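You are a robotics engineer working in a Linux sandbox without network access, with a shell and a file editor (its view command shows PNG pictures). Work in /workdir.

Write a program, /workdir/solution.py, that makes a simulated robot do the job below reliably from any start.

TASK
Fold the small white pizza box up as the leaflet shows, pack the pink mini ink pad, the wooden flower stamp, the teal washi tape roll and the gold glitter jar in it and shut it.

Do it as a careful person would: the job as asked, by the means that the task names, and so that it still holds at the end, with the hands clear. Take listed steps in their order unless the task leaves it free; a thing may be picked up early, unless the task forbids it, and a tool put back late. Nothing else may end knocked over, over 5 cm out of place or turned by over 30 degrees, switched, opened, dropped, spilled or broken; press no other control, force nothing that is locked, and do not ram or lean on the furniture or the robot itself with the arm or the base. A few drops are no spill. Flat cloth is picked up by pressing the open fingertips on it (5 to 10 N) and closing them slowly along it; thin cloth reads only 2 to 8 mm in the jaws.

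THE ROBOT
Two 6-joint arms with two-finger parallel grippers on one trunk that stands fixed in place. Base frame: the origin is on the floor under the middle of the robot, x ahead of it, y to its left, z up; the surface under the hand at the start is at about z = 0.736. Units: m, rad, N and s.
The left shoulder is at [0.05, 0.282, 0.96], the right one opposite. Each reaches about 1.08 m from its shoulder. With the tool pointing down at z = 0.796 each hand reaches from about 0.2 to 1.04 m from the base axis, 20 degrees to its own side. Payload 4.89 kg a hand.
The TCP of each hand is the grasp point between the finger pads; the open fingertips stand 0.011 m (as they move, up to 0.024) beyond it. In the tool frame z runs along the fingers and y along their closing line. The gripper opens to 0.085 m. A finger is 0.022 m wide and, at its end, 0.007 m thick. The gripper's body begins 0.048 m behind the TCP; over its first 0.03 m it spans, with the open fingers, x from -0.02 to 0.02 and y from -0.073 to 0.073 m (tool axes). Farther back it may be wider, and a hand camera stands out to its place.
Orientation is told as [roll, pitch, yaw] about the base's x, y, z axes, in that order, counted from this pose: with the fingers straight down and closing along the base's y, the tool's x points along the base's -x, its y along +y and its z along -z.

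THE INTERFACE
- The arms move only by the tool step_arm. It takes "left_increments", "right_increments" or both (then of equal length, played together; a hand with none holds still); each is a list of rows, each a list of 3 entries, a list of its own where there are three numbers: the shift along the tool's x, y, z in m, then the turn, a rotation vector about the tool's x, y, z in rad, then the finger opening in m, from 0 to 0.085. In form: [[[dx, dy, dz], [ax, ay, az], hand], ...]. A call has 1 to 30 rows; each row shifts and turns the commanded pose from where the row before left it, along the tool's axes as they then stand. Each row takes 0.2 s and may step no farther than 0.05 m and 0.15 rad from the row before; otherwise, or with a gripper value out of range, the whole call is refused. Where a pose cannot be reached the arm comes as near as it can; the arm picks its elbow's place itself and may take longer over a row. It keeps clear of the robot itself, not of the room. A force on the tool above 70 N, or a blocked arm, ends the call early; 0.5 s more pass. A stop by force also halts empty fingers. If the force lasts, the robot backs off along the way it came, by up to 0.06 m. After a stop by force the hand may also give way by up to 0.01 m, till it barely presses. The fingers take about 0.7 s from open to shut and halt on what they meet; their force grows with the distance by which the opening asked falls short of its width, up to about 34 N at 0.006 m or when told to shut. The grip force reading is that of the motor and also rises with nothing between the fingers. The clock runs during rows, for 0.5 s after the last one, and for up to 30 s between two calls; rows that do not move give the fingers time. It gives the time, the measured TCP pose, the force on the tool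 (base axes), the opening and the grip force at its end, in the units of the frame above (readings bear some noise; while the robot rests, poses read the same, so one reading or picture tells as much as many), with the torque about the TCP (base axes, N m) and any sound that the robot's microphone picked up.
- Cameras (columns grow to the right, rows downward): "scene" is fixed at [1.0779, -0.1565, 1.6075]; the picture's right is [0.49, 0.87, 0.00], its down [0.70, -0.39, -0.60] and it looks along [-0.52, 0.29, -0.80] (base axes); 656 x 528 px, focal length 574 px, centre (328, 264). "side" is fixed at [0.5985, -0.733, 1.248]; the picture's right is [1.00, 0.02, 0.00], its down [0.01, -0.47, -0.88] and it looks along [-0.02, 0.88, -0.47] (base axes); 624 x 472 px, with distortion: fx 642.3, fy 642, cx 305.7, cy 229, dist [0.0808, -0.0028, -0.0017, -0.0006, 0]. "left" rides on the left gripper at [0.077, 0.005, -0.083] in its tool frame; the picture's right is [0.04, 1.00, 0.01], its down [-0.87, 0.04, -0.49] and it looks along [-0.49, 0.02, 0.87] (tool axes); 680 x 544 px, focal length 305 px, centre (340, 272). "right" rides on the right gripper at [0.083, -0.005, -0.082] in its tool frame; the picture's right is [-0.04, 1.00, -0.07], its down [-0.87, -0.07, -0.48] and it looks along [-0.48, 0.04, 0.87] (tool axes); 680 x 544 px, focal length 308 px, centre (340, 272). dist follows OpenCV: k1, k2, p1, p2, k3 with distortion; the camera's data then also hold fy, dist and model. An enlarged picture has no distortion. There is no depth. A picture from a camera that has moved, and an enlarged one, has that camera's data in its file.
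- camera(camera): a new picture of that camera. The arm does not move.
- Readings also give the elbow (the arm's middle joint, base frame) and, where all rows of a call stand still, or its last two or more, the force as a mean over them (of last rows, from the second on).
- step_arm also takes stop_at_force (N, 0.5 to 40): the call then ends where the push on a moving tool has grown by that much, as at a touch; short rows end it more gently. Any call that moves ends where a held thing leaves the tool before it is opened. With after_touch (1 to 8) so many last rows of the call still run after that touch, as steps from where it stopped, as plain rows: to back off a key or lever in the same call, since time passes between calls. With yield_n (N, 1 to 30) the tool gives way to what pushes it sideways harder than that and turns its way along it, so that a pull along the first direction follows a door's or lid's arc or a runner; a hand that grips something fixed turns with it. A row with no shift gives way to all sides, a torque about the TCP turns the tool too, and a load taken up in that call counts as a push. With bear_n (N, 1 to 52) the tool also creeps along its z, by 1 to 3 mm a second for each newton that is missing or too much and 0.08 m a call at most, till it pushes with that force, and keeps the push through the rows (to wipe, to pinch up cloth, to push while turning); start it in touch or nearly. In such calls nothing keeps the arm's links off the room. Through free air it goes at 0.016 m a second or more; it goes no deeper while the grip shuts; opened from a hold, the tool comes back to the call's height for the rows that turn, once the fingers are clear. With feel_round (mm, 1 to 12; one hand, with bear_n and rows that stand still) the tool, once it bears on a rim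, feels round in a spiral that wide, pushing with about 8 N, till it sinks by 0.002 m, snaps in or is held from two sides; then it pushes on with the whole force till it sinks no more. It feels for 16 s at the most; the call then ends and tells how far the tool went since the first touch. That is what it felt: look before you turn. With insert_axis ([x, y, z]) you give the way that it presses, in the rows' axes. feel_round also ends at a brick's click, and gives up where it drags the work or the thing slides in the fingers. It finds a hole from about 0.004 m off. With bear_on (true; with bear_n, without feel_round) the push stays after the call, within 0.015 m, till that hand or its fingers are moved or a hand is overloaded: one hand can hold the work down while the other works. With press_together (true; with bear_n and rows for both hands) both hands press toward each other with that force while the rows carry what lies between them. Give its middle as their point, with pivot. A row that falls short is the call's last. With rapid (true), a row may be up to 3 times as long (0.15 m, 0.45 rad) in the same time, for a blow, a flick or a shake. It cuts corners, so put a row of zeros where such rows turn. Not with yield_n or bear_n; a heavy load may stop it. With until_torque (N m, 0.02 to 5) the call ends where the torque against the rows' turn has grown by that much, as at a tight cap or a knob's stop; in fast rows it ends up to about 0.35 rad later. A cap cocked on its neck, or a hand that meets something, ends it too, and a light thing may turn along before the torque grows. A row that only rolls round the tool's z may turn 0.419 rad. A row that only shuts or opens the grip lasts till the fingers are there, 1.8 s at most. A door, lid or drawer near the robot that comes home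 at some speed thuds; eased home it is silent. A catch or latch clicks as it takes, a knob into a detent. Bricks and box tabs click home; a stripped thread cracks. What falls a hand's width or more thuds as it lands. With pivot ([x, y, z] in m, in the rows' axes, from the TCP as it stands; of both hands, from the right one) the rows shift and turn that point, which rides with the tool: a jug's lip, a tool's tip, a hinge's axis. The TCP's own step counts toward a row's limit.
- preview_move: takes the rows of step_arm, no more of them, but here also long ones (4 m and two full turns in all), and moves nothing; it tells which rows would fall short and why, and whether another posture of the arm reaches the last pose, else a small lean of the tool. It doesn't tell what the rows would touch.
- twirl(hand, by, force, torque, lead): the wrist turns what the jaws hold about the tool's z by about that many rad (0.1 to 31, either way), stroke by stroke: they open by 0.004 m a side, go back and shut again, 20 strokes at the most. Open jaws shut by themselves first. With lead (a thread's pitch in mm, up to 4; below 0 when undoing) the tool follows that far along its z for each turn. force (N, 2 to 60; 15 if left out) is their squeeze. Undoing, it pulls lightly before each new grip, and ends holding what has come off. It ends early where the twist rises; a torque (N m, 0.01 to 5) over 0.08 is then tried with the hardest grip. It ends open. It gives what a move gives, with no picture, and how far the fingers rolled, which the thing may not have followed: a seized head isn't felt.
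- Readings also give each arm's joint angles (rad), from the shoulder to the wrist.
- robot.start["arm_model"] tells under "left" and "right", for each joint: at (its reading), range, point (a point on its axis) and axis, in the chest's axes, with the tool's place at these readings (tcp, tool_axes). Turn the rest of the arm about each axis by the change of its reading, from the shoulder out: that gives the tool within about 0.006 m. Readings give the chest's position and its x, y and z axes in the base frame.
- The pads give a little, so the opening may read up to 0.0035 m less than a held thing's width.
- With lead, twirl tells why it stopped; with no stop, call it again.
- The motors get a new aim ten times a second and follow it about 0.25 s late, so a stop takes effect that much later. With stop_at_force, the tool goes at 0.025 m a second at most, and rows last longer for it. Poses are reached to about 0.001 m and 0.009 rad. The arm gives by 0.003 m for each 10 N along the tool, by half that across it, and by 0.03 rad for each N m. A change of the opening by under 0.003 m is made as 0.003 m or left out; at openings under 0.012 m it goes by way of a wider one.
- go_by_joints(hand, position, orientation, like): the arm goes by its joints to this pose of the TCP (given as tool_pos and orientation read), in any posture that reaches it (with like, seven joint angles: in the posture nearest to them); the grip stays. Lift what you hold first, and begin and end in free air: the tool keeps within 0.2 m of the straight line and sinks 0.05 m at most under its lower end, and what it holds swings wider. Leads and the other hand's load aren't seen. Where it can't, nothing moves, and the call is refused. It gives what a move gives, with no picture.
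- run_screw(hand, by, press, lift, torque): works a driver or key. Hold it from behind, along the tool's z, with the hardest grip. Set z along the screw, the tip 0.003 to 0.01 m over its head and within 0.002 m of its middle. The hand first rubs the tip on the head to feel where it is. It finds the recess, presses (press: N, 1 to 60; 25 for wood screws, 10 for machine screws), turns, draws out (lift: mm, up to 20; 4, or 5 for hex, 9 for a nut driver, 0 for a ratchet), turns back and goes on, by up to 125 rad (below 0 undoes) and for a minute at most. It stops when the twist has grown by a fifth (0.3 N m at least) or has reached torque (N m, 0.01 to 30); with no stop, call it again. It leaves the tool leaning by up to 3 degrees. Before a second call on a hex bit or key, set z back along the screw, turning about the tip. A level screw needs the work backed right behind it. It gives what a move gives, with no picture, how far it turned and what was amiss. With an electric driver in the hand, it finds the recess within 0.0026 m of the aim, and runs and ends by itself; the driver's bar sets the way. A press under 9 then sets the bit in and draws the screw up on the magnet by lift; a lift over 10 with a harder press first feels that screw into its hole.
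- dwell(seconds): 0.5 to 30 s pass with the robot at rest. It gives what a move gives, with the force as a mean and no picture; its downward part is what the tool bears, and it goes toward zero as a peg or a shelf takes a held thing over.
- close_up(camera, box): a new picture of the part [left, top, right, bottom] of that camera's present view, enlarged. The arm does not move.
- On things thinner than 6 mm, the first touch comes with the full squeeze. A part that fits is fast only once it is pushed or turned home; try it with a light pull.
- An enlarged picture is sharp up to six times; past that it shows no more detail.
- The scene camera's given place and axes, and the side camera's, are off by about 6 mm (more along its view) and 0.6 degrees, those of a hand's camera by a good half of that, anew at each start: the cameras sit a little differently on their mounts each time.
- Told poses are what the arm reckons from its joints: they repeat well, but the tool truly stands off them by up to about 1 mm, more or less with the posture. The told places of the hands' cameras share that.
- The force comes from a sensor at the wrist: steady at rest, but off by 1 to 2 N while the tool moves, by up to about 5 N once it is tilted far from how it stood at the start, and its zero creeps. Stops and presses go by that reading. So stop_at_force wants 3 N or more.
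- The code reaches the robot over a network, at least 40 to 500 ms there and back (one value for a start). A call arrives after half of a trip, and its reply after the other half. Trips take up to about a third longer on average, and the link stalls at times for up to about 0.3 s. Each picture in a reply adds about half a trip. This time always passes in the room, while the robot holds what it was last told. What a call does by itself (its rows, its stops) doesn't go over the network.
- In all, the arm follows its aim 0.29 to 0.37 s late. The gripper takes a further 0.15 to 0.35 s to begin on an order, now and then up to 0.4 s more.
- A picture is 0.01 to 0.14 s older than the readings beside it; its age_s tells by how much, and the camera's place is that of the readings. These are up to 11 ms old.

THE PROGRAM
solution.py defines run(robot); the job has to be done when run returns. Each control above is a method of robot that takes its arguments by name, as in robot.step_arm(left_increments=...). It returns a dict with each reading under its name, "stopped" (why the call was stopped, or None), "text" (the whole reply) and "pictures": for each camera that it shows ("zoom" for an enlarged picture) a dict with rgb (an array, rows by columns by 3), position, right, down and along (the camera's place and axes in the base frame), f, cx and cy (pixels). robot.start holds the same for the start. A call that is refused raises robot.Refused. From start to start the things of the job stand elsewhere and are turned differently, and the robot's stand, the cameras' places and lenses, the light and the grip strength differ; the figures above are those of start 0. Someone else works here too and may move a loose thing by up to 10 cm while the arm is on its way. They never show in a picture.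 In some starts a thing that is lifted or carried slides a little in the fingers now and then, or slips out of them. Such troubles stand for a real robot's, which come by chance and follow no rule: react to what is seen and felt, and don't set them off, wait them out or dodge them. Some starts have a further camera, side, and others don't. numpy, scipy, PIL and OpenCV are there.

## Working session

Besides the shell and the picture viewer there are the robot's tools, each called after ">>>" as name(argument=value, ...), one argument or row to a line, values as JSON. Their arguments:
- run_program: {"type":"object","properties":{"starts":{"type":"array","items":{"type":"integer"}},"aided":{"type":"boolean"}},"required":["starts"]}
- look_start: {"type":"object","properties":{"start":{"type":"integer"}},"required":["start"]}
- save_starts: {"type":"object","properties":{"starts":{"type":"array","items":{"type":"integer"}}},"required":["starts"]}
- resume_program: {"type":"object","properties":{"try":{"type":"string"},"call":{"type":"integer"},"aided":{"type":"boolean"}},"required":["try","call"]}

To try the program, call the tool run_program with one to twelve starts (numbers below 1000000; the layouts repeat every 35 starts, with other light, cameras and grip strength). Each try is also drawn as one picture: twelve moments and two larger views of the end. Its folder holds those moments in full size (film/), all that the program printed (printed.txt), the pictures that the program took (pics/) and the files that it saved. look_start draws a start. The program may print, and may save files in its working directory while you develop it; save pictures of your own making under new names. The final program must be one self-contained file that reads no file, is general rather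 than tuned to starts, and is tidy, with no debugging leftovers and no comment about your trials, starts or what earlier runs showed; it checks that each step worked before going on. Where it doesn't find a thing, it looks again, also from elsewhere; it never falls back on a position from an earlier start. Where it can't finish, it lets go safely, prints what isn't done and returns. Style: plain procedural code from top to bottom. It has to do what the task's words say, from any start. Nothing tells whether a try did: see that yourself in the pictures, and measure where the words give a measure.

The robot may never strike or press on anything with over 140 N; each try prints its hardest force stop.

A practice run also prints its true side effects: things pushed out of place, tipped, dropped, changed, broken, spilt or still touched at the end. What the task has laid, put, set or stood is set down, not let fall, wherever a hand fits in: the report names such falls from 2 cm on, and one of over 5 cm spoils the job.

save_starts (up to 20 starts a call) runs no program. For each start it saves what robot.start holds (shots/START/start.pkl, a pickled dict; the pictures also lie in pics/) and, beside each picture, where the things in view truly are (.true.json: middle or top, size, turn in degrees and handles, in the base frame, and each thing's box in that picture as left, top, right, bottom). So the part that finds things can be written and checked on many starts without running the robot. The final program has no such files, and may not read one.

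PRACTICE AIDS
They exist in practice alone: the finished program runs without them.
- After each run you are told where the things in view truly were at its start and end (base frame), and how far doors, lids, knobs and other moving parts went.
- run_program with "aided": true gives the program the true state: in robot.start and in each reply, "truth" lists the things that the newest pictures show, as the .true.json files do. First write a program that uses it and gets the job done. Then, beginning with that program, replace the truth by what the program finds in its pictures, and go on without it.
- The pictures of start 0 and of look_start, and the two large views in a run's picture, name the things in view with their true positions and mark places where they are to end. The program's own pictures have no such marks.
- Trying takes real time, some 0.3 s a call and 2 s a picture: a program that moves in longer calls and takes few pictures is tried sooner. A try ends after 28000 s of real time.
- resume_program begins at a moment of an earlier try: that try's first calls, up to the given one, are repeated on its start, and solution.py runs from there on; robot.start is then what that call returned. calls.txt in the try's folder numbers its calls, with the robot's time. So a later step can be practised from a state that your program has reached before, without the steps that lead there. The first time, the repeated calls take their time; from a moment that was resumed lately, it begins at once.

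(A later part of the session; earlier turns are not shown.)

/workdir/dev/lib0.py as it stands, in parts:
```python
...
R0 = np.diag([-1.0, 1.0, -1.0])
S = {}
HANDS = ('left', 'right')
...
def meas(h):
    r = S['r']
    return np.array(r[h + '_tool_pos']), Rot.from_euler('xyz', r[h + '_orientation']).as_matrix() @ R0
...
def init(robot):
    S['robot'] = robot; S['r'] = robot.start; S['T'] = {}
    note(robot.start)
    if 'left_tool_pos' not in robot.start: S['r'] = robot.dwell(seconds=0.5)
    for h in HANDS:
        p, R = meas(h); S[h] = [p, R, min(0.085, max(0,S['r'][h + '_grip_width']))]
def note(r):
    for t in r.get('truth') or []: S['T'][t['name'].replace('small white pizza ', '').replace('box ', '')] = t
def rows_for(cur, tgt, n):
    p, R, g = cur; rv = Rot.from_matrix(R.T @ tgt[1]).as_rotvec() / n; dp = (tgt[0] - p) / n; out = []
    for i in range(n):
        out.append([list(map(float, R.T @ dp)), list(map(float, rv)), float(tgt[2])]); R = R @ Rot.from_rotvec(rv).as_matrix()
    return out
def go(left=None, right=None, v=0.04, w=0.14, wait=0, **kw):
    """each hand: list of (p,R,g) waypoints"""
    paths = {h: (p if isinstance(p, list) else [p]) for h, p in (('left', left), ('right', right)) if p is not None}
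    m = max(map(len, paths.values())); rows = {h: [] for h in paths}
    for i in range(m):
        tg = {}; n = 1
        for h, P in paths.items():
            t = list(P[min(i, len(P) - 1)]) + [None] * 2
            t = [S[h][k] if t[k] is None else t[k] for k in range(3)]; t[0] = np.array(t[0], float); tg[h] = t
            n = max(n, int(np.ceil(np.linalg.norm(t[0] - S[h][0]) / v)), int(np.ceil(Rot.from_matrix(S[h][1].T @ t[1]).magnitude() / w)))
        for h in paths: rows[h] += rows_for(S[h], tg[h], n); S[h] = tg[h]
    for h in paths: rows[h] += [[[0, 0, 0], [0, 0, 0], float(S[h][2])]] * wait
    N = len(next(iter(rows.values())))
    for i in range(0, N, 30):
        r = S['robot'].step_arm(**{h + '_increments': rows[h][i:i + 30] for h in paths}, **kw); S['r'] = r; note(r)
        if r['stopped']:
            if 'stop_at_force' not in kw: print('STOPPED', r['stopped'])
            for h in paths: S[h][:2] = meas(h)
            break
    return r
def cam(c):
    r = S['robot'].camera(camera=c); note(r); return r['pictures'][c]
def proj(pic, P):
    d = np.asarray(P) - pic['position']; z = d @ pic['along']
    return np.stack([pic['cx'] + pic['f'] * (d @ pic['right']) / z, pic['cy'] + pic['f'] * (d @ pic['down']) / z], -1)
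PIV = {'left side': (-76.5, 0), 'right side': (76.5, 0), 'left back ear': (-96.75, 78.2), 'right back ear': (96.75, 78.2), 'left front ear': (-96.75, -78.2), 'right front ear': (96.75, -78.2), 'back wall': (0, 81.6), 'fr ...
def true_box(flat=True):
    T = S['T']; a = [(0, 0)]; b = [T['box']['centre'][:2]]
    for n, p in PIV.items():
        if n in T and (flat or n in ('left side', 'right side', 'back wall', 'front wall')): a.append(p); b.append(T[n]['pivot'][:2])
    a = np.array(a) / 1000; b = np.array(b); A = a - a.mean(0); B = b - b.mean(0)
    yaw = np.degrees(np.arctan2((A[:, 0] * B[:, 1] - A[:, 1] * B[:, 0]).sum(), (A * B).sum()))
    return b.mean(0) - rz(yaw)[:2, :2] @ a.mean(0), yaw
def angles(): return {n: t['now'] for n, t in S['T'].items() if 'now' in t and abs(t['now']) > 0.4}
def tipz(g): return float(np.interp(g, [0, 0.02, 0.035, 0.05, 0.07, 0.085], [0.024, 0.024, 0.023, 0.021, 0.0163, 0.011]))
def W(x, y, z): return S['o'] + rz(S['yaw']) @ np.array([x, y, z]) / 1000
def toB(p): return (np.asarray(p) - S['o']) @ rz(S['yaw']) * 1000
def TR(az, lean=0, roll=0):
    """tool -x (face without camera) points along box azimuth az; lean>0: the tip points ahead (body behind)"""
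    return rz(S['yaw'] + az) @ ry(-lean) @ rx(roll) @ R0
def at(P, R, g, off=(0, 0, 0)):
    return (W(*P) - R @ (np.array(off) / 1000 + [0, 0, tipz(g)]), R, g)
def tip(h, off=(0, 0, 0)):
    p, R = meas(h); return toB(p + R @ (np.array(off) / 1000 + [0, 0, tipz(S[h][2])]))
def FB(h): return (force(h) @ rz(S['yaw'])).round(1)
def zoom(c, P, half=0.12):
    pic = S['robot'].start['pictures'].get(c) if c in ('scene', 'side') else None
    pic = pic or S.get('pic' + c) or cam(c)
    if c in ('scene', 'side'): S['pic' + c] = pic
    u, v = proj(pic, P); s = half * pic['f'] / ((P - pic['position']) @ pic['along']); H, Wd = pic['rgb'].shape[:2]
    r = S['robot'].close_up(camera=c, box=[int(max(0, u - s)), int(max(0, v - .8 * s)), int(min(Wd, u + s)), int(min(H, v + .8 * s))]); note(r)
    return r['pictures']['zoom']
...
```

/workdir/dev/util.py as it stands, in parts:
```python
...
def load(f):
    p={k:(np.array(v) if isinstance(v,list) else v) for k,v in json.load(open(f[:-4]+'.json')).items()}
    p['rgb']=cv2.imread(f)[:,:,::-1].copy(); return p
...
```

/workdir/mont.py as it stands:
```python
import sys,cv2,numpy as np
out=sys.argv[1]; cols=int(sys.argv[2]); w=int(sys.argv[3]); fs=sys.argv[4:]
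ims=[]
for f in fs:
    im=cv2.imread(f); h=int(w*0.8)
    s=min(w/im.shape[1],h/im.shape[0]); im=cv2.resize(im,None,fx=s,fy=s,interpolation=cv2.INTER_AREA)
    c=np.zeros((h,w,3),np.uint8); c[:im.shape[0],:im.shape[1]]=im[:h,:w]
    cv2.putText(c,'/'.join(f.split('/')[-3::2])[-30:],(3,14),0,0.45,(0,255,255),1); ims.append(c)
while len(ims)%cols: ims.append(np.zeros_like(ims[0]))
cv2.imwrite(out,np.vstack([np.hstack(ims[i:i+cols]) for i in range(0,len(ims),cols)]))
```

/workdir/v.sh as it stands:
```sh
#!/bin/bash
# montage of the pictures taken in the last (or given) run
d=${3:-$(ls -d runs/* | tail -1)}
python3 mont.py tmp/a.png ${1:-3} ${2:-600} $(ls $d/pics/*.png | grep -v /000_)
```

View /workdir/tmp/b.png

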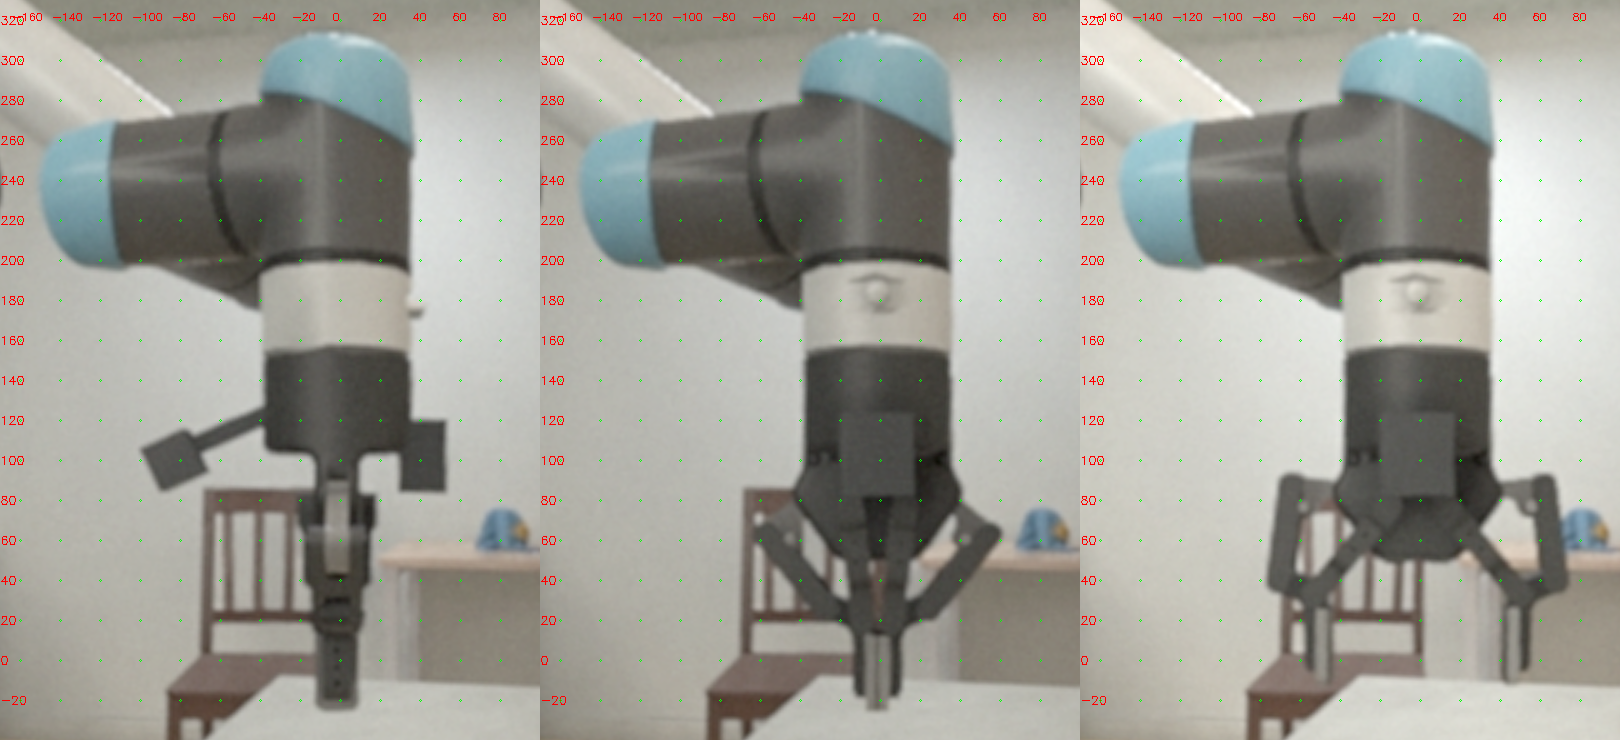

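```bash
cd /workdir && cat runs/010_start0/calls.txt | sed -n '22,26p'
cat >> dev/lib0.py <<'E'
RESUME = None
class Count:
    def __init__(s, robot, n): s.robot = robot; s.n = n; s.start = robot.start; s.Refused = robot.Refused
    def __getattr__(s, name):
        def call(**kw):
            s.n += 1; return getattr(s.robot, name)(**kw)
        return call
def mark(name):
    st = {k: S[k] for k in ('left', 'right', 'o', 'yaw')}; st['n'] = S['robot'].n
    json.dump(st, open(f'state_{name}.json', 'w'), default=lambda a: a.tolist()); print('MARK', name, st['n'])
def begin(robot):
    init(Count(robot, RESUME['n'] if RESUME else 0))
    if RESUME:
        for h in HANDS: S[h] = [np.array(RESUME[h][0]), np.array(RESUME[h][1]), RESUME[h][2]]
        S['o'] = np.array(RESUME['o']); S['yaw'] = RESUME['yaw']
    else:
        c, S['yaw'] = true_box(); S['o'] = np.r_[c, 0.7354]
def refit(flat=False):
    c, S['yaw'] = true_box(flat); S['o'][:2] = c
AB = {'left side':'LS','right side':'RS','left back ear':'LBE','right back ear':'RBE','left front ear':'LFE','right front ear':'RFE','back wall':'BW','front wall':'FW','wall top':'WT','inner wall':'IW','lid':'LID','lid flap':'FLAP','left lid wing':'LW','right lid wing':'RW'}
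def rep(tag, *hs):
    b = S['T'].get('box'); snd = [l for l in S['r']['text'].split('\n') if 'sound' in l or 'click' in l or 'hear' in l]
    print(tag, *[f'{h[0]}{tip(h).round(1)} F{FB(h)}' for h in hs], ' '.join(f'{AB[n]}{S["T"][n]["now"]:.0f}' for n in AB if n in S['T'] and abs(S['T'][n]['now']) > 2 and (not S.get('only') or AB[n] in S['only'])), toB(b['centre']).round(0), f"t{b['tilt']}", *snd)
def dwell(t): S['r'] = S['robot'].dwell(seconds=t); note(S['r'])
def cs(a): return np.cos(np.radians(a)), np.sin(np.radians(a))
E
cat > dev/b.py <<'E'
import sys,glob,json
src=open('dev/lib0.py').read()
if len(sys.argv)>2:
    f=glob.glob(f'runs/{sys.argv[2]}*/**/state_{sys.argv[3]}.json',recursive=True)[0]; st=json.load(open(f)); print(f,st['n'])
    src=src.replace('RESUME = None','RESUME = '+repr(st))
open('solution.py','w').write(src+open('dev/stages.py').read()+open(f'dev/{sys.argv[1]}.py').read())
E
cat > dev/stages.py <<'E'
HAND={1:'right',-1:'left'}
def mv(h,path,**kw): return go(**{h:path},**kw)
def up(h,z=110):
    p=S[h][0].copy(); p[2]=max(p[2],W(0,0,z)[2]); mv(h,(p,))
def hold(h,x,y,az,lean=30,g=0.07,press=8):
    R=TR(az,lean); off=(11,0,0)
    mv(h,[at((x,y,70),R,g,off),at((x,y,9),R,g,off)])
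    mv(h,at((x,y,3-press),R,g,off),v=0.004,wait=1)
def edge_lift(h,hinge,out,L,pre=8,top=52,g=0.04,roll=12):
    """hinge: xy on crease; out: azimuth of the panel"""
    R=TR(out+90,0,roll); off=(0,-g*500,0); d=np.array([*cs(out),0]); H=np.array([*hinge,0.]); Z=np.array([0,0,1.])
    mv(h,[at(H+d*(L+6)+Z*70,R,g,off),at(H+d*(L+6)+Z*6,R,g,off)])
    mv(h,[at(H+d*(L+5)+Z*0.6,R,g,off),at(H+d*(L-pre)+Z*0.6,R,g,off)],v=0.003,wait=2); rep('push',h)
    mv(h,[at(H+d*(-pre*0.4+(L-pre*.6)*cs(a)[0])+Z*(0.9+(L-pre*.7)*cs(a)[1]),R,g,off) for a in np.arange(4,top+1,4)],v=0.01,wait=1); rep('lift',h)
    return R,g,off,d,H,Z
def side(s,holdt=5):
    h=HAND[s]
    hold(HAND[-s],-s*50,0,90-90*s)
    R,g,off,d,H,Z=edge_lift(h,(s*76.5,0),90-90*s,39.5)
    arc=lambda a,r=30: at(H+d*(r*cs(a)[0]+1.5*cs(a)[1])+Z*(1.5+r*cs(a)[1]-1.5*cs(a)[0]),R,g,off)
    mv(h,[at(H+d*46+Z*26,R,g,off),at(H+d*46+Z*4,R,g,off)],v=0.015); rep('rel',h)
    mv(h,[at(H+d*35+Z*5,R,g,off),at(H+d*26+Z*16,R,g,off)]+[arc(a) for a in range(60,136,15)],v=0.006); rep('over',h)
    dwell(holdt)
    mv(h,[arc(a) for a in (110,85,60)]+[at(H+d*30+Z*60,R,g,off)],v=0.01); rep('free',h)
def ear(s,e,al=70,top=170):
    h=HAND[s]; R=TR(90+90*s,90-al)
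    u=np.array([s*cs(al)[0],0,cs(al)[1]]); n=np.array([-s*cs(al)[1],0,cs(al)[0]]); Y=np.array([0,e,0.]); H=np.array([s*76.5,e*78.2,1.5])
    def P(b,r=30,ht=16):
        c,sn=cs(b); return at(H+u*ht+r*(Y*c+n*sn)-13.5*(n*c-Y*sn),R,0.0)
    mv(h,[P(-20,ht=65),P(-20)])
    mv(h,[P(b) for b in np.linspace(0,top,14)],v=0.01,wait=2); rep('ear',h)
    mv(h,[P(top-30),P(top-60),P(top-90),P(top-95,ht=65)],v=0.015); rep('free')
E
cat > dev/e5.py <<'E'
def run(robot):
    begin(robot)
    side(1); up('left'); refit()
    mv('left',at((-125,0,100),TR(270),0.04))
    side(-1); refit(); mark('sides')
    ear(-1,-1); ear(-1,1,top=150); up('right'); refit()
    mv('right',at((125,0,100),TR(180,20),0.0))
    hold('left',-50,0,0)
    ear(1,-1); ear(1,1,top=160); mark('ears')
    zoom('scene',W(0,0,15),0.15);zoom('side',W(0,0,15),0.15)
E
python3 dev/b.py e5
```

```text
22 39.9 s step_arm
23 40.9 s step_arm
24 44.0 s step_arm
25 45.6 s step_arm
26 48.1 s step_arm
```

>>> run_program(
  starts=[0],
  aided=true,
)

```text
start 0: the program ran to its end; ended at 103 s after 38 calls; force stops 0; side effects: none; picture: runs/012_start0/film.png
truly, at the start (base frame, m): small white pizza box middle [0.529, 0.179, 0.737], turned -103.0 degrees; pink mini ink pad middle [0.54, -0.125, 0.755], turned -128.0 degrees; small white pizza box inside top [0.531, 0.179, 0.738], turned -103.0 degrees; wooden flower stamp middle [0.573, -0.053, 0.756], turned -129.0 degrees; teal washi tape roll middle [0.61, -0.187, 0.753], turned 85.0 degrees; gold glitter jar middle [0.651, -0.105, 0.757], turned -58.0 degrees; small white pizza box left side middle [0.55, 0.273, 0.737], turned to 0.0 degrees (shut 90.0, open 0.0); small white pizza box left back ear middle [0.648, 0.25, 0.737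], turned to 0.0 degrees (shut 90.0, open 0.0); small white pizza box back wall middle [0.628, 0.157, 0.737], turned to -0.0 degrees (shut 90.0, open 0.0); small white pizza box left front ear middle [0.451, 0.296, 0.737], turned to 0.0 degrees (shut 90.0, open 0.0); small white pizza box front wall middle [0.43, 0.202, 0.737], turned to -0.0 degrees (shut 90.0, open 0.0); small white pizza box wall top middle [0.408, 0.207, 0.737], turned to 0.0 degrees (shut 90.0, open 0.0); small white pizza box right side middle [0.508, 0.086, 0.737], turned to 0.0 degrees (shut 90.0, open 0.0); small white pizza box left lid wing middle [0.743, 0.219, 0.737], turned to 0.0 degrees (shut 90.0, open 0.0); small white pizza box right back ear middle [0.606, 0.064, 0.737], turned to 0.0 degrees (shut 90.0, open 0.0); small white pizza box lid middle [0.721, 0.135, 0.737], turned to 0.0 degrees (shut 90.0, open 0.0)
truly, at the end (base frame, m): small white pizza box middle [0.53, 0.181, 0.737], turned -103.0 degrees; pink mini ink pad middle [0.54, -0.125, 0.755], turned -128.0 degrees; small white pizza box inside top [0.532, 0.18, 0.739], turned -103.0 degrees; wooden flower stamp middle [0.573, -0.053, 0.756], turned -129.0 degrees; teal washi tape roll middle [0.61, -0.187, 0.753], turned 85.0 degrees; gold glitter jar middle [0.651, -0.105, 0.757], turned -58.0 degrees; small white pizza box right back ear middle [0.607, 0.065, 0.737], turned to 0.0 degrees (shut 90.0, open 0.0); small white pizza box left side middle [0.552, 0.275, 0.737], turned to 0.4 degrees (shut 90.0, open 0.0); small white pizza box back wall middle [0.629, 0.158, 0.737], turned to 0.0 degrees (shut 90.0, open 0.0); small white pizza box left back ear middle [0.649, 0.252, 0.737], turned to 0.0 degrees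 (shut 90.0, open 0.0); small white pizza box right lid wing middle [0.706, 0.052, 0.737], turned to 0.0 degrees (shut 90.0, open 0.0); small white pizza box right side middle [0.509, 0.087, 0.737], turned to 0.2 degrees (shut 90.0, open 0.0); small white pizza box front wall middle [0.431, 0.204, 0.737], turned to 0.0 degrees (shut 90.0, open 0.0); small white pizza box left front ear middle [0.452, 0.297, 0.737], turned to 0.0 degrees (shut 90.0, open 0.0); small white pizza box lid middle [0.722, 0.137, 0.737], turned to -0.0 degrees (shut 90.0, open 0.0); small white pizza box wall top middle [0.409, 0.209, 0.737], turned to -0.0 degrees (shut 90.0, open 0.0)
truly, parts that move: small white pizza box left side turns from 90 (shut) to 0 (open) degrees: 0 at the start, 0 to 0.4 on the way, 0.4 at the end; small white pizza box left back ear turns from 90 (shut) to 0 (open) degrees: 0 at the start, 0 to 0 on the way, 0 at the end; small white pizza box back wall turns from 90 (shut) to 0 (open) degrees: -0 at the start, -0 to 0.1 on the way, 0 at the end; small white pizza box left front ear turns from 90 (shut) to 0 (open) degrees: 0 at the start, 0 to 0 on the way, 0 at the end; small white pizza box front wall turns from 90 (shut) to 0 (open) degrees: -0 at the start, -0 to -0 on the way, 0 at the end; small white pizza box wall top turns from 90 (shut) to 0 (open) degrees: 0 at the start, 0 to 0 on the way, -0 at the end; small white pizza box right side turns from 90 (shut) to 0 (open) degrees: 0 at the start, 0 to 0.2 on the way, 0.2 at the end; small white pizza box left lid wing turns from 90 (shut) to 0 (open) degrees: 0 at the start, 0 to 0 on the way, 0 at the end
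push r[92.3 -0.7  5. ] F[10.2  0.9  2.9]  [-2.  1.  2.] t0
lift r[76.2 -0.1 31.8] F[ 0.9 -0.2  0.3]  [-3.  0.  2.] t0
rel r[104.2  -0.8   8.3] F[ 0.7 -0.2  1. ]  [-3.  0.  2.] t0
over r[37.6 -0.2 28. ] F[ 0.6 -0.6  0.8]  [-3.  0.  2.] t0
free r[88.  -0.4 63.8] F[-0.3 -0.2  0.2]  [-2.  1.  2.] t0
STOPPED stopped in row 3 (left hand): the held thing left the tool; the commanded pose is now the measured one
push l[-84.5   3.8  82.1] F[-0.6 -0.8  0. ]  [0. 0. 2.] t0
lift l[-70.7  11.6 107.5] F[-0.2  0.3 -0.8]  [0. 0. 2.] t0
rel l[-97.2  -0.7  86.3] F[ 0.6  0.2 -0.1]  [0. 0. 2.] t0
over l[-34.5  24.1 100.1] F[-0.4  0.   0. ]  [0. 0. 2.] t0
free l[-79.5  11.5 140.4] F[ 0.1  0.3 -0.6]  [0. 0. 2.] t0
MARK sides 20
ear l[-43.5 -33.7 102.4] F[ 0.3 -0.5 -0.2]  [ 0. -0.  2.] t0
free  [ 0. -0.  2.] t0
ear l[-73.8  72.8  93.4] F[-0.3  0.3  0. ]  [ 0. -0.  2.] t0
free  [ 0. -0.  2.] t0
STOPPED stopped in row 3 (right hand): the held thing left the tool; the commanded pose is now the measured one
ear r[ 64.6 -51.2  22.3] F[ 0.7 -0.4  0.9]  [-0. -0.  2.] t0
free  [-0. -0.  2.] t0
ear r[60.8 54.9 24.9] F[ 1.  -0.1  1. ]  [-0. -0.  2.] t0
free  [-0. -0.  2.] t0
MARK ears 36
```

```bash
cd /workdir && python3 - <<'E'
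s=open('dev/lib0.py').read()
a=s.index("def go("); b=s.index("def cam(")
s=s[:a]+'''def go(left=None, right=None, v=0.04, w=0.14, wait=0, **kw):
    """each hand: list of (p,R,g) waypoints"""
    paths = {h: (p if isinstance(p, list) else [p]) for h, p in (('left', left), ('right', right)) if p is not None}
    m = max(map(len, paths.values())); poses = {h: [S[h]] for h in paths}
    for i in range(m):
        tg = {}; n = 1
        for h, P in paths.items():
            c = poses[h][-1]; t = list(P[min(i, len(P) - 1)]) + [None] * 2
            t = [c[k] if t[k] is None else t[k] for k in range(3)]; t[0] = np.array(t[0], float); tg[h] = t
            n = max(n, int(np.ceil(np.linalg.norm(t[0] - c[0]) / v)), int(np.ceil(Rot.from_matrix(c[1].T @ t[1]).magnitude() / w)))
        for h, t in tg.items():
            c = poses[h][-1]; rv = Rot.from_matrix(c[1].T @ t[1]).as_rotvec()
            poses[h] += [[c[0] + (t[0] - c[0]) * k / n, c[1] @ Rot.from_rotvec(rv * k / n).as_matrix(), t[2]] for k in range(1, n + 1)]
    todo = {h: P[1:] + P[-1:] * wait for h, P in poses.items()}
    while todo[h]:
        rows = {h + '_increments': [rows_for(a, b, 1)[0] for a, b in zip([S[h]] + P[:29], P[:30])] for h, P in todo.items()}
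        r = S['robot'].step_arm(**rows, **kw); S['r'] = r; note(r); done = min(30, len(todo[h]))
        if r['stopped']:
            import re
            mm = re.search(r'row (\\d+)', r['stopped']); done = int(mm.group(1)) if mm else done
        for h in paths: S[h] = list(todo[h][done - 1])
        extra = [l for l in r['text'].split('\\n') if not l.startswith(('time', 'left_', 'right_', 'chest', 'left joints', 'right joints', 'stopped'))]
        if extra: print('  >>', extra)
        if r['stopped']:
            for h in paths: S[h][:2] = meas(h)
            if 'held thing' in r['stopped']: done -= 1
            else:
                if 'stop_at_force' not in kw: print('STOPPED', r['stopped'])
                break
        todo = {h: P[done:] for h, P in todo.items()}
    for h in paths:
        if np.linalg.norm(meas(h)[0] - S[h][0]) > 0.02: print(r['text']); raise RuntimeError('off ' + h)
    return r
'''+s[b:]
open('dev/lib0.py','w').write(s)
E
cat > dev/e6.py <<'E'
def run(robot):
    begin(robot)
    hold('left',-50,0,0,press=12); rep('hold','left')
    for nm,R,g,off in [('flat',TR(90),0.0,(0,0,0)),('roll',TR(90,0,-12),0.0,(0,0,0)),('lean',TR(180,20),0.0,(11,0,0))]:
        mv('right',[at((70,0,50),R,g,off),at((70,0,8),R,g,off)],wait=3); rep(nm,'right')
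        mv('right',[at((70,0,-1),R,g,off),at((85,0,-1),R,g,off)],v=0.003,wait=2); rep(nm,'right')
        dwell(5); rep(nm,'right')
        up('right',70)
    up('left',200)
    R=TR(180); g=0.085
    mv('right',[at((0,70,50),R,g),at((0,70,8),R,g)],wait=3); rep('drag','right')
    mv('right',[at((0,70,-3),R,g),at((-40,70,-3),R,g)],v=0.004,wait=2); rep('drag','right')
    R=TR(195)
    mv('right',at((-40,70,-3),R,g),w=0.05,wait=2); rep('turn','right'); print(S['T']['box'],S['r']['right_ft_torque'])
    up('right')
E
python3 dev/b.py e6
```

```text
(no output)
```

>>> run_program(
  starts=[0],
  aided=true,
)

```text
start 0: the program crashed; ended at 53 s after 18 calls; force stops 0; side effects: kit box is still touched; kit box back is still touched; picture: runs/013_start0/film.png
truly, at the start (base frame, m): small white pizza box middle [0.529, 0.179, 0.737], turned -103.0 degrees; pink mini ink pad middle [0.54, -0.125, 0.755], turned -128.0 degrees; small white pizza box inside top [0.531, 0.179, 0.738], turned -103.0 degrees; wooden flower stamp middle [0.573, -0.053, 0.756], turned -129.0 degrees; teal washi tape roll middle [0.61, -0.187, 0.753], turned 85.0 degrees; gold glitter jar middle [0.651, -0.105, 0.757], turned -58.0 degrees; small white pizza box left side middle [0.55, 0.273, 0.737], turned to 0.0 degrees (shut 90.0, open 0.0); small white pizza box left back ear middle [0.648, 0.25, 0.737], turned to 0.0 degrees (shut 90.0, open 0.0); small white pizza box back wall middle [0.628, 0.157, 0.737], turned to -0.0 degrees (shut 90.0, open 0.0); small white pizza box left front ear middle [0.451, 0.296, 0.737], turned to 0.0 degrees (shut 90.0, open 0.0); small white pizza box front wall middle [0.43, 0.202, 0.737], turned to -0.0 degrees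 (shut 90.0, open 0.0); small white pizza box wall top middle [0.408, 0.207, 0.737], turned to 0.0 degrees (shut 90.0, open 0.0); small white pizza box right side middle [0.508, 0.086, 0.737], turned to 0.0 degrees (shut 90.0, open 0.0); small white pizza box left lid wing middle [0.743, 0.219, 0.737], turned to 0.0 degrees (shut 90.0, open 0.0); small white pizza box right back ear middle [0.606, 0.064, 0.737], turned to 0.0 degrees (shut 90.0, open 0.0); small white pizza box lid middle [0.721, 0.135, 0.737], turned to 0.0 degrees (shut 90.0, open 0.0)
truly, at the end (base frame, m): small white pizza box middle [0.531, 0.182, 0.737], turned -103.0 degrees; pink mini ink pad middle [0.54, -0.125, 0.755], turned -128.0 degrees; small white pizza box inside top [0.532, 0.182, 0.738], turned -103.0 degrees; wooden flower stamp middle [0.573, -0.053, 0.756], turned -129.0 degrees; teal washi tape roll middle [0.61, -0.187, 0.753], turned 85.0 degrees; gold glitter jar middle [0.651, -0.105, 0.757], turned -58.0 degrees; small white pizza box back wall middle [0.629, 0.16, 0.737], turned to -0.0 degrees (shut 90.0, open 0.0); small white pizza box right back ear middle [0.607, 0.066, 0.737], turned to 0.0 degrees (shut 90.0, open 0.0); small white pizza box left back ear middle [0.65, 0.253, 0.737], turned to 0.0 degrees (shut 90.0, open 0.0); small white pizza box right side middle [0.509, 0.088, 0.737], turned to 0.0 degrees (shut 90.0, open 0.0); small white pizza box left side middle [0.552, 0.276, 0.737], turned to 0.0 degrees (shut 90.0, open 0.0); small white pizza box lid middle [0.723, 0.138, 0.737], turned to 0.0 degrees (shut 90.0, open 0.0); small white pizza box right lid wing middle [0.706, 0.053, 0.737], turned to 0.0 degrees (shut 90.0, open 0.0); small white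 pizza box left lid wing middle [0.745, 0.223, 0.737], turned to 0.0 degrees (shut 90.0, open 0.0); small white pizza box front wall middle [0.432, 0.204, 0.737], turned to 0.0 degrees (shut 90.0, open 0.0); small white pizza box wall top middle [0.409, 0.209, 0.737], turned to -0.0 degrees (shut 90.0, open 0.0)
truly, parts that move: small white pizza box left side turns from 90 (shut) to 0 (open) degrees: 0 at the start, 0 to 0 on the way, 0 at the end; small white pizza box left back ear turns from 90 (shut) to 0 (open) degrees: 0 at the start, 0 to 0 on the way, 0 at the end; small white pizza box back wall turns from 90 (shut) to 0 (open) degrees: -0 at the start, -0 to -0 on the way, -0 at the end; small white pizza box left front ear turns from 90 (shut) to 0 (open) degrees: 0 at the start, 0 to 0 on the way, 0 at the end; small white pizza box front wall turns from 90 (shut) to 0 (open) degrees: -0 at the start, -0 to -0 on the way, 0 at the end; small white pizza box wall top turns from 90 (shut) to 0 (open) degrees: 0 at the start, 0 to 0 on the way, -0 at the end; small white pizza box right side turns from 90 (shut) to 0 (open) degrees: 0 at the start, 0 to 0 on the way, 0 at the end; small white pizza box left lid wing turns from 90 (shut) to 0 (open) degrees: 0 at the start, 0 to 0 on the way, 0 at the end
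[0.6 0.  0. ]  [0. 0. 2.] t0
flat r[83.6 -0.9  2.5] F[-3.2 -0.3  6.9]  [0. 0. 2.] t0
flat r[83.7 -0.8  2.5] F[-3.2 -0.3  6.7]  [0. 0. 2.] t0
roll r[69.9 -0.5  6.7] F[-0.5 -0.2  0.5]  [-1. -0.  2.] t0
roll r[81.2  0.4  2.9] F[-6.3 -0.6  9.4]  [-1. -0.  2.] t0
roll r[81.3  0.4  2.9] F[-6.2 -0.5  9.2]  [-1. -0.  2.] t0
lean r[59.5 -0.5 10.9] F[ 0.4 -0.1  1.3]  [-1.  1.  2.] t0
lean r[72.6  0.4  6.2] F[-4.2 -0.6  9. ]  [-1.  1.  2.] t0
lean r[72.6  0.4  6.2] F[-4.  -0.6  8.9]  [-1.  1.  2.] t0
drag r[-0.1 69.8  7.5] F[ 0.2 -0.3  0.4]  [-1.  1.  2.] t0
  >> ['right hand out of reach, approached as far as the arm can: row 5 (row 5: the arm would meet the other arm; short by 0.004 m and 0.0 rad)']
time: 52.9
left_tool_pos: [0.5392, 0.2268, 0.9359]
left_orientation: [0.0, -0.524, -1.792]
left_ft_force: [-0.4, 0.3, -1.2]
left_ft_torque: [-0.14, -0.09, 0.05]
left_grip_width: 0.0689
left_grasp_force: 0.0
left_joint angles: [-0.119, 0.162, 0.0, 1.991, 1.962, 1.079, -1.958]
left_elbow: [0.1289, 0.4211, 1.3789]
right_tool_pos: [0.5983, 0.1664, 0.7486]
right_orientation: [0.0, 0.003, 1.351]
right_ft_force: [-1.7, -5.4, 12.1]
right_ft_torque: [0.08, 0.14, 0.04]
right_grip_width: 0.0856
right_grasp_force: 1.4
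right_joint angles: [0.66, 0.979, 0.0, 1.147, 2.122, 1.573, -0.691]
right_elbow: [0.3337, -0.1981, 1.197]
right hand out of reach, approached as far as the arm can: row 5 (row 5: the arm would meet the other arm; short by 0.004 m and 0.0 rad)
right joints allow a turn about the tool's z of: [3.665, -2.269]
chest position: [-0.0001, -0.0002, 0.9602]
chest axes: [[1.0, 0.0, 0.0003], [0.0, 1.0, 0.0002], [-0.0003, -0.0002, 1.0]]
Traceback (most recent call last):
  File "solution.py", line 162, in run
    mv('right',[at((0,70,-3),R,g),at((-40,70,-3),R,g)],v=0.004,wait=2); rep('drag','right')
    ~~^^^^^^^^^^^^^^^^^^^^^^^^^^^^^^^^^^^^^^^^^^^^^^^^^^^^^^^^^^^^^^^^
  File "solution.py", line 120, in mv
    def mv(h,path,**kw): return go(**{h:path},**kw)
                                ~~^^^^^^^^^^^^^^^^^
  File "solution.py", line 58, in go
    if np.linalg.norm(meas(h)[0] - S[h][0]) > 0.02: print(r['text']); raise RuntimeError('off ' + h)
                                                                      ^^^^^^^^^^^^^^^^^^^^^^^^^^^^^^
RuntimeError: off right
```

```bash
cd /workdir && sed -i "s/c, S\['yaw'\] = true_box(); S\['o'\] = np.r_\[c, 0.7354\]/c, S['yaw'] = true_box(); b = S['T']['box']; S['o'] = np.r_[c, (b['centre'][2] + np.mean(b['foot_top_z'])) \/ 2 - 0.0015]/" dev/lib0.py && cat > dev/e6.py <<'E'
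def run(robot):
    begin(robot)
    hold('left',-50,0,0,press=14)
    out=[]
    for nm,R,g,off in [('flat',TR(90),0.0,(0,0,0)),('roll',TR(90,0,12),0.04,(0,-24,0))]:
        mv('right',[at((70,0,50),R,g,off),at((70,0,8),R,g,off)],wait=3); f0=FB('right')
        mv('right',[at((70,0,-2),R,g,off),at((90,0,-2),R,g,off)],v=0.003,wait=2); f=FB('right')-f0; out.append((nm,f.round(1),round(np.hypot(*f[:2])/f[2],2)))
        up('right',70)
    mv('right',([0.5,-0.25,0.95],R0))
    up('left',100)
    R=TR(90); g=0.085
    mv('left',[at((0,40,50),R,g),at((0,40,8),R,g)],wait=3); f0=FB('left')
    mv('left',[at((0,40,-3),R,g),at((-40,40,-3),R,g)],v=0.004,wait=2); f=FB('left')-f0; out.append(('drag',f.round(1),round(np.hypot(*f[:2])/f[2],2)))
    print(*out,sep='\n'); rep('drag','left')
    R=TR(105)
    mv('left',at((-40,40,-3),R,g),w=0.05,wait=2); print(S['T']['box']['yaw']-S['yaw'])
    up('left')
E
python3 dev/b.py e6
```

```text
(no output)
```

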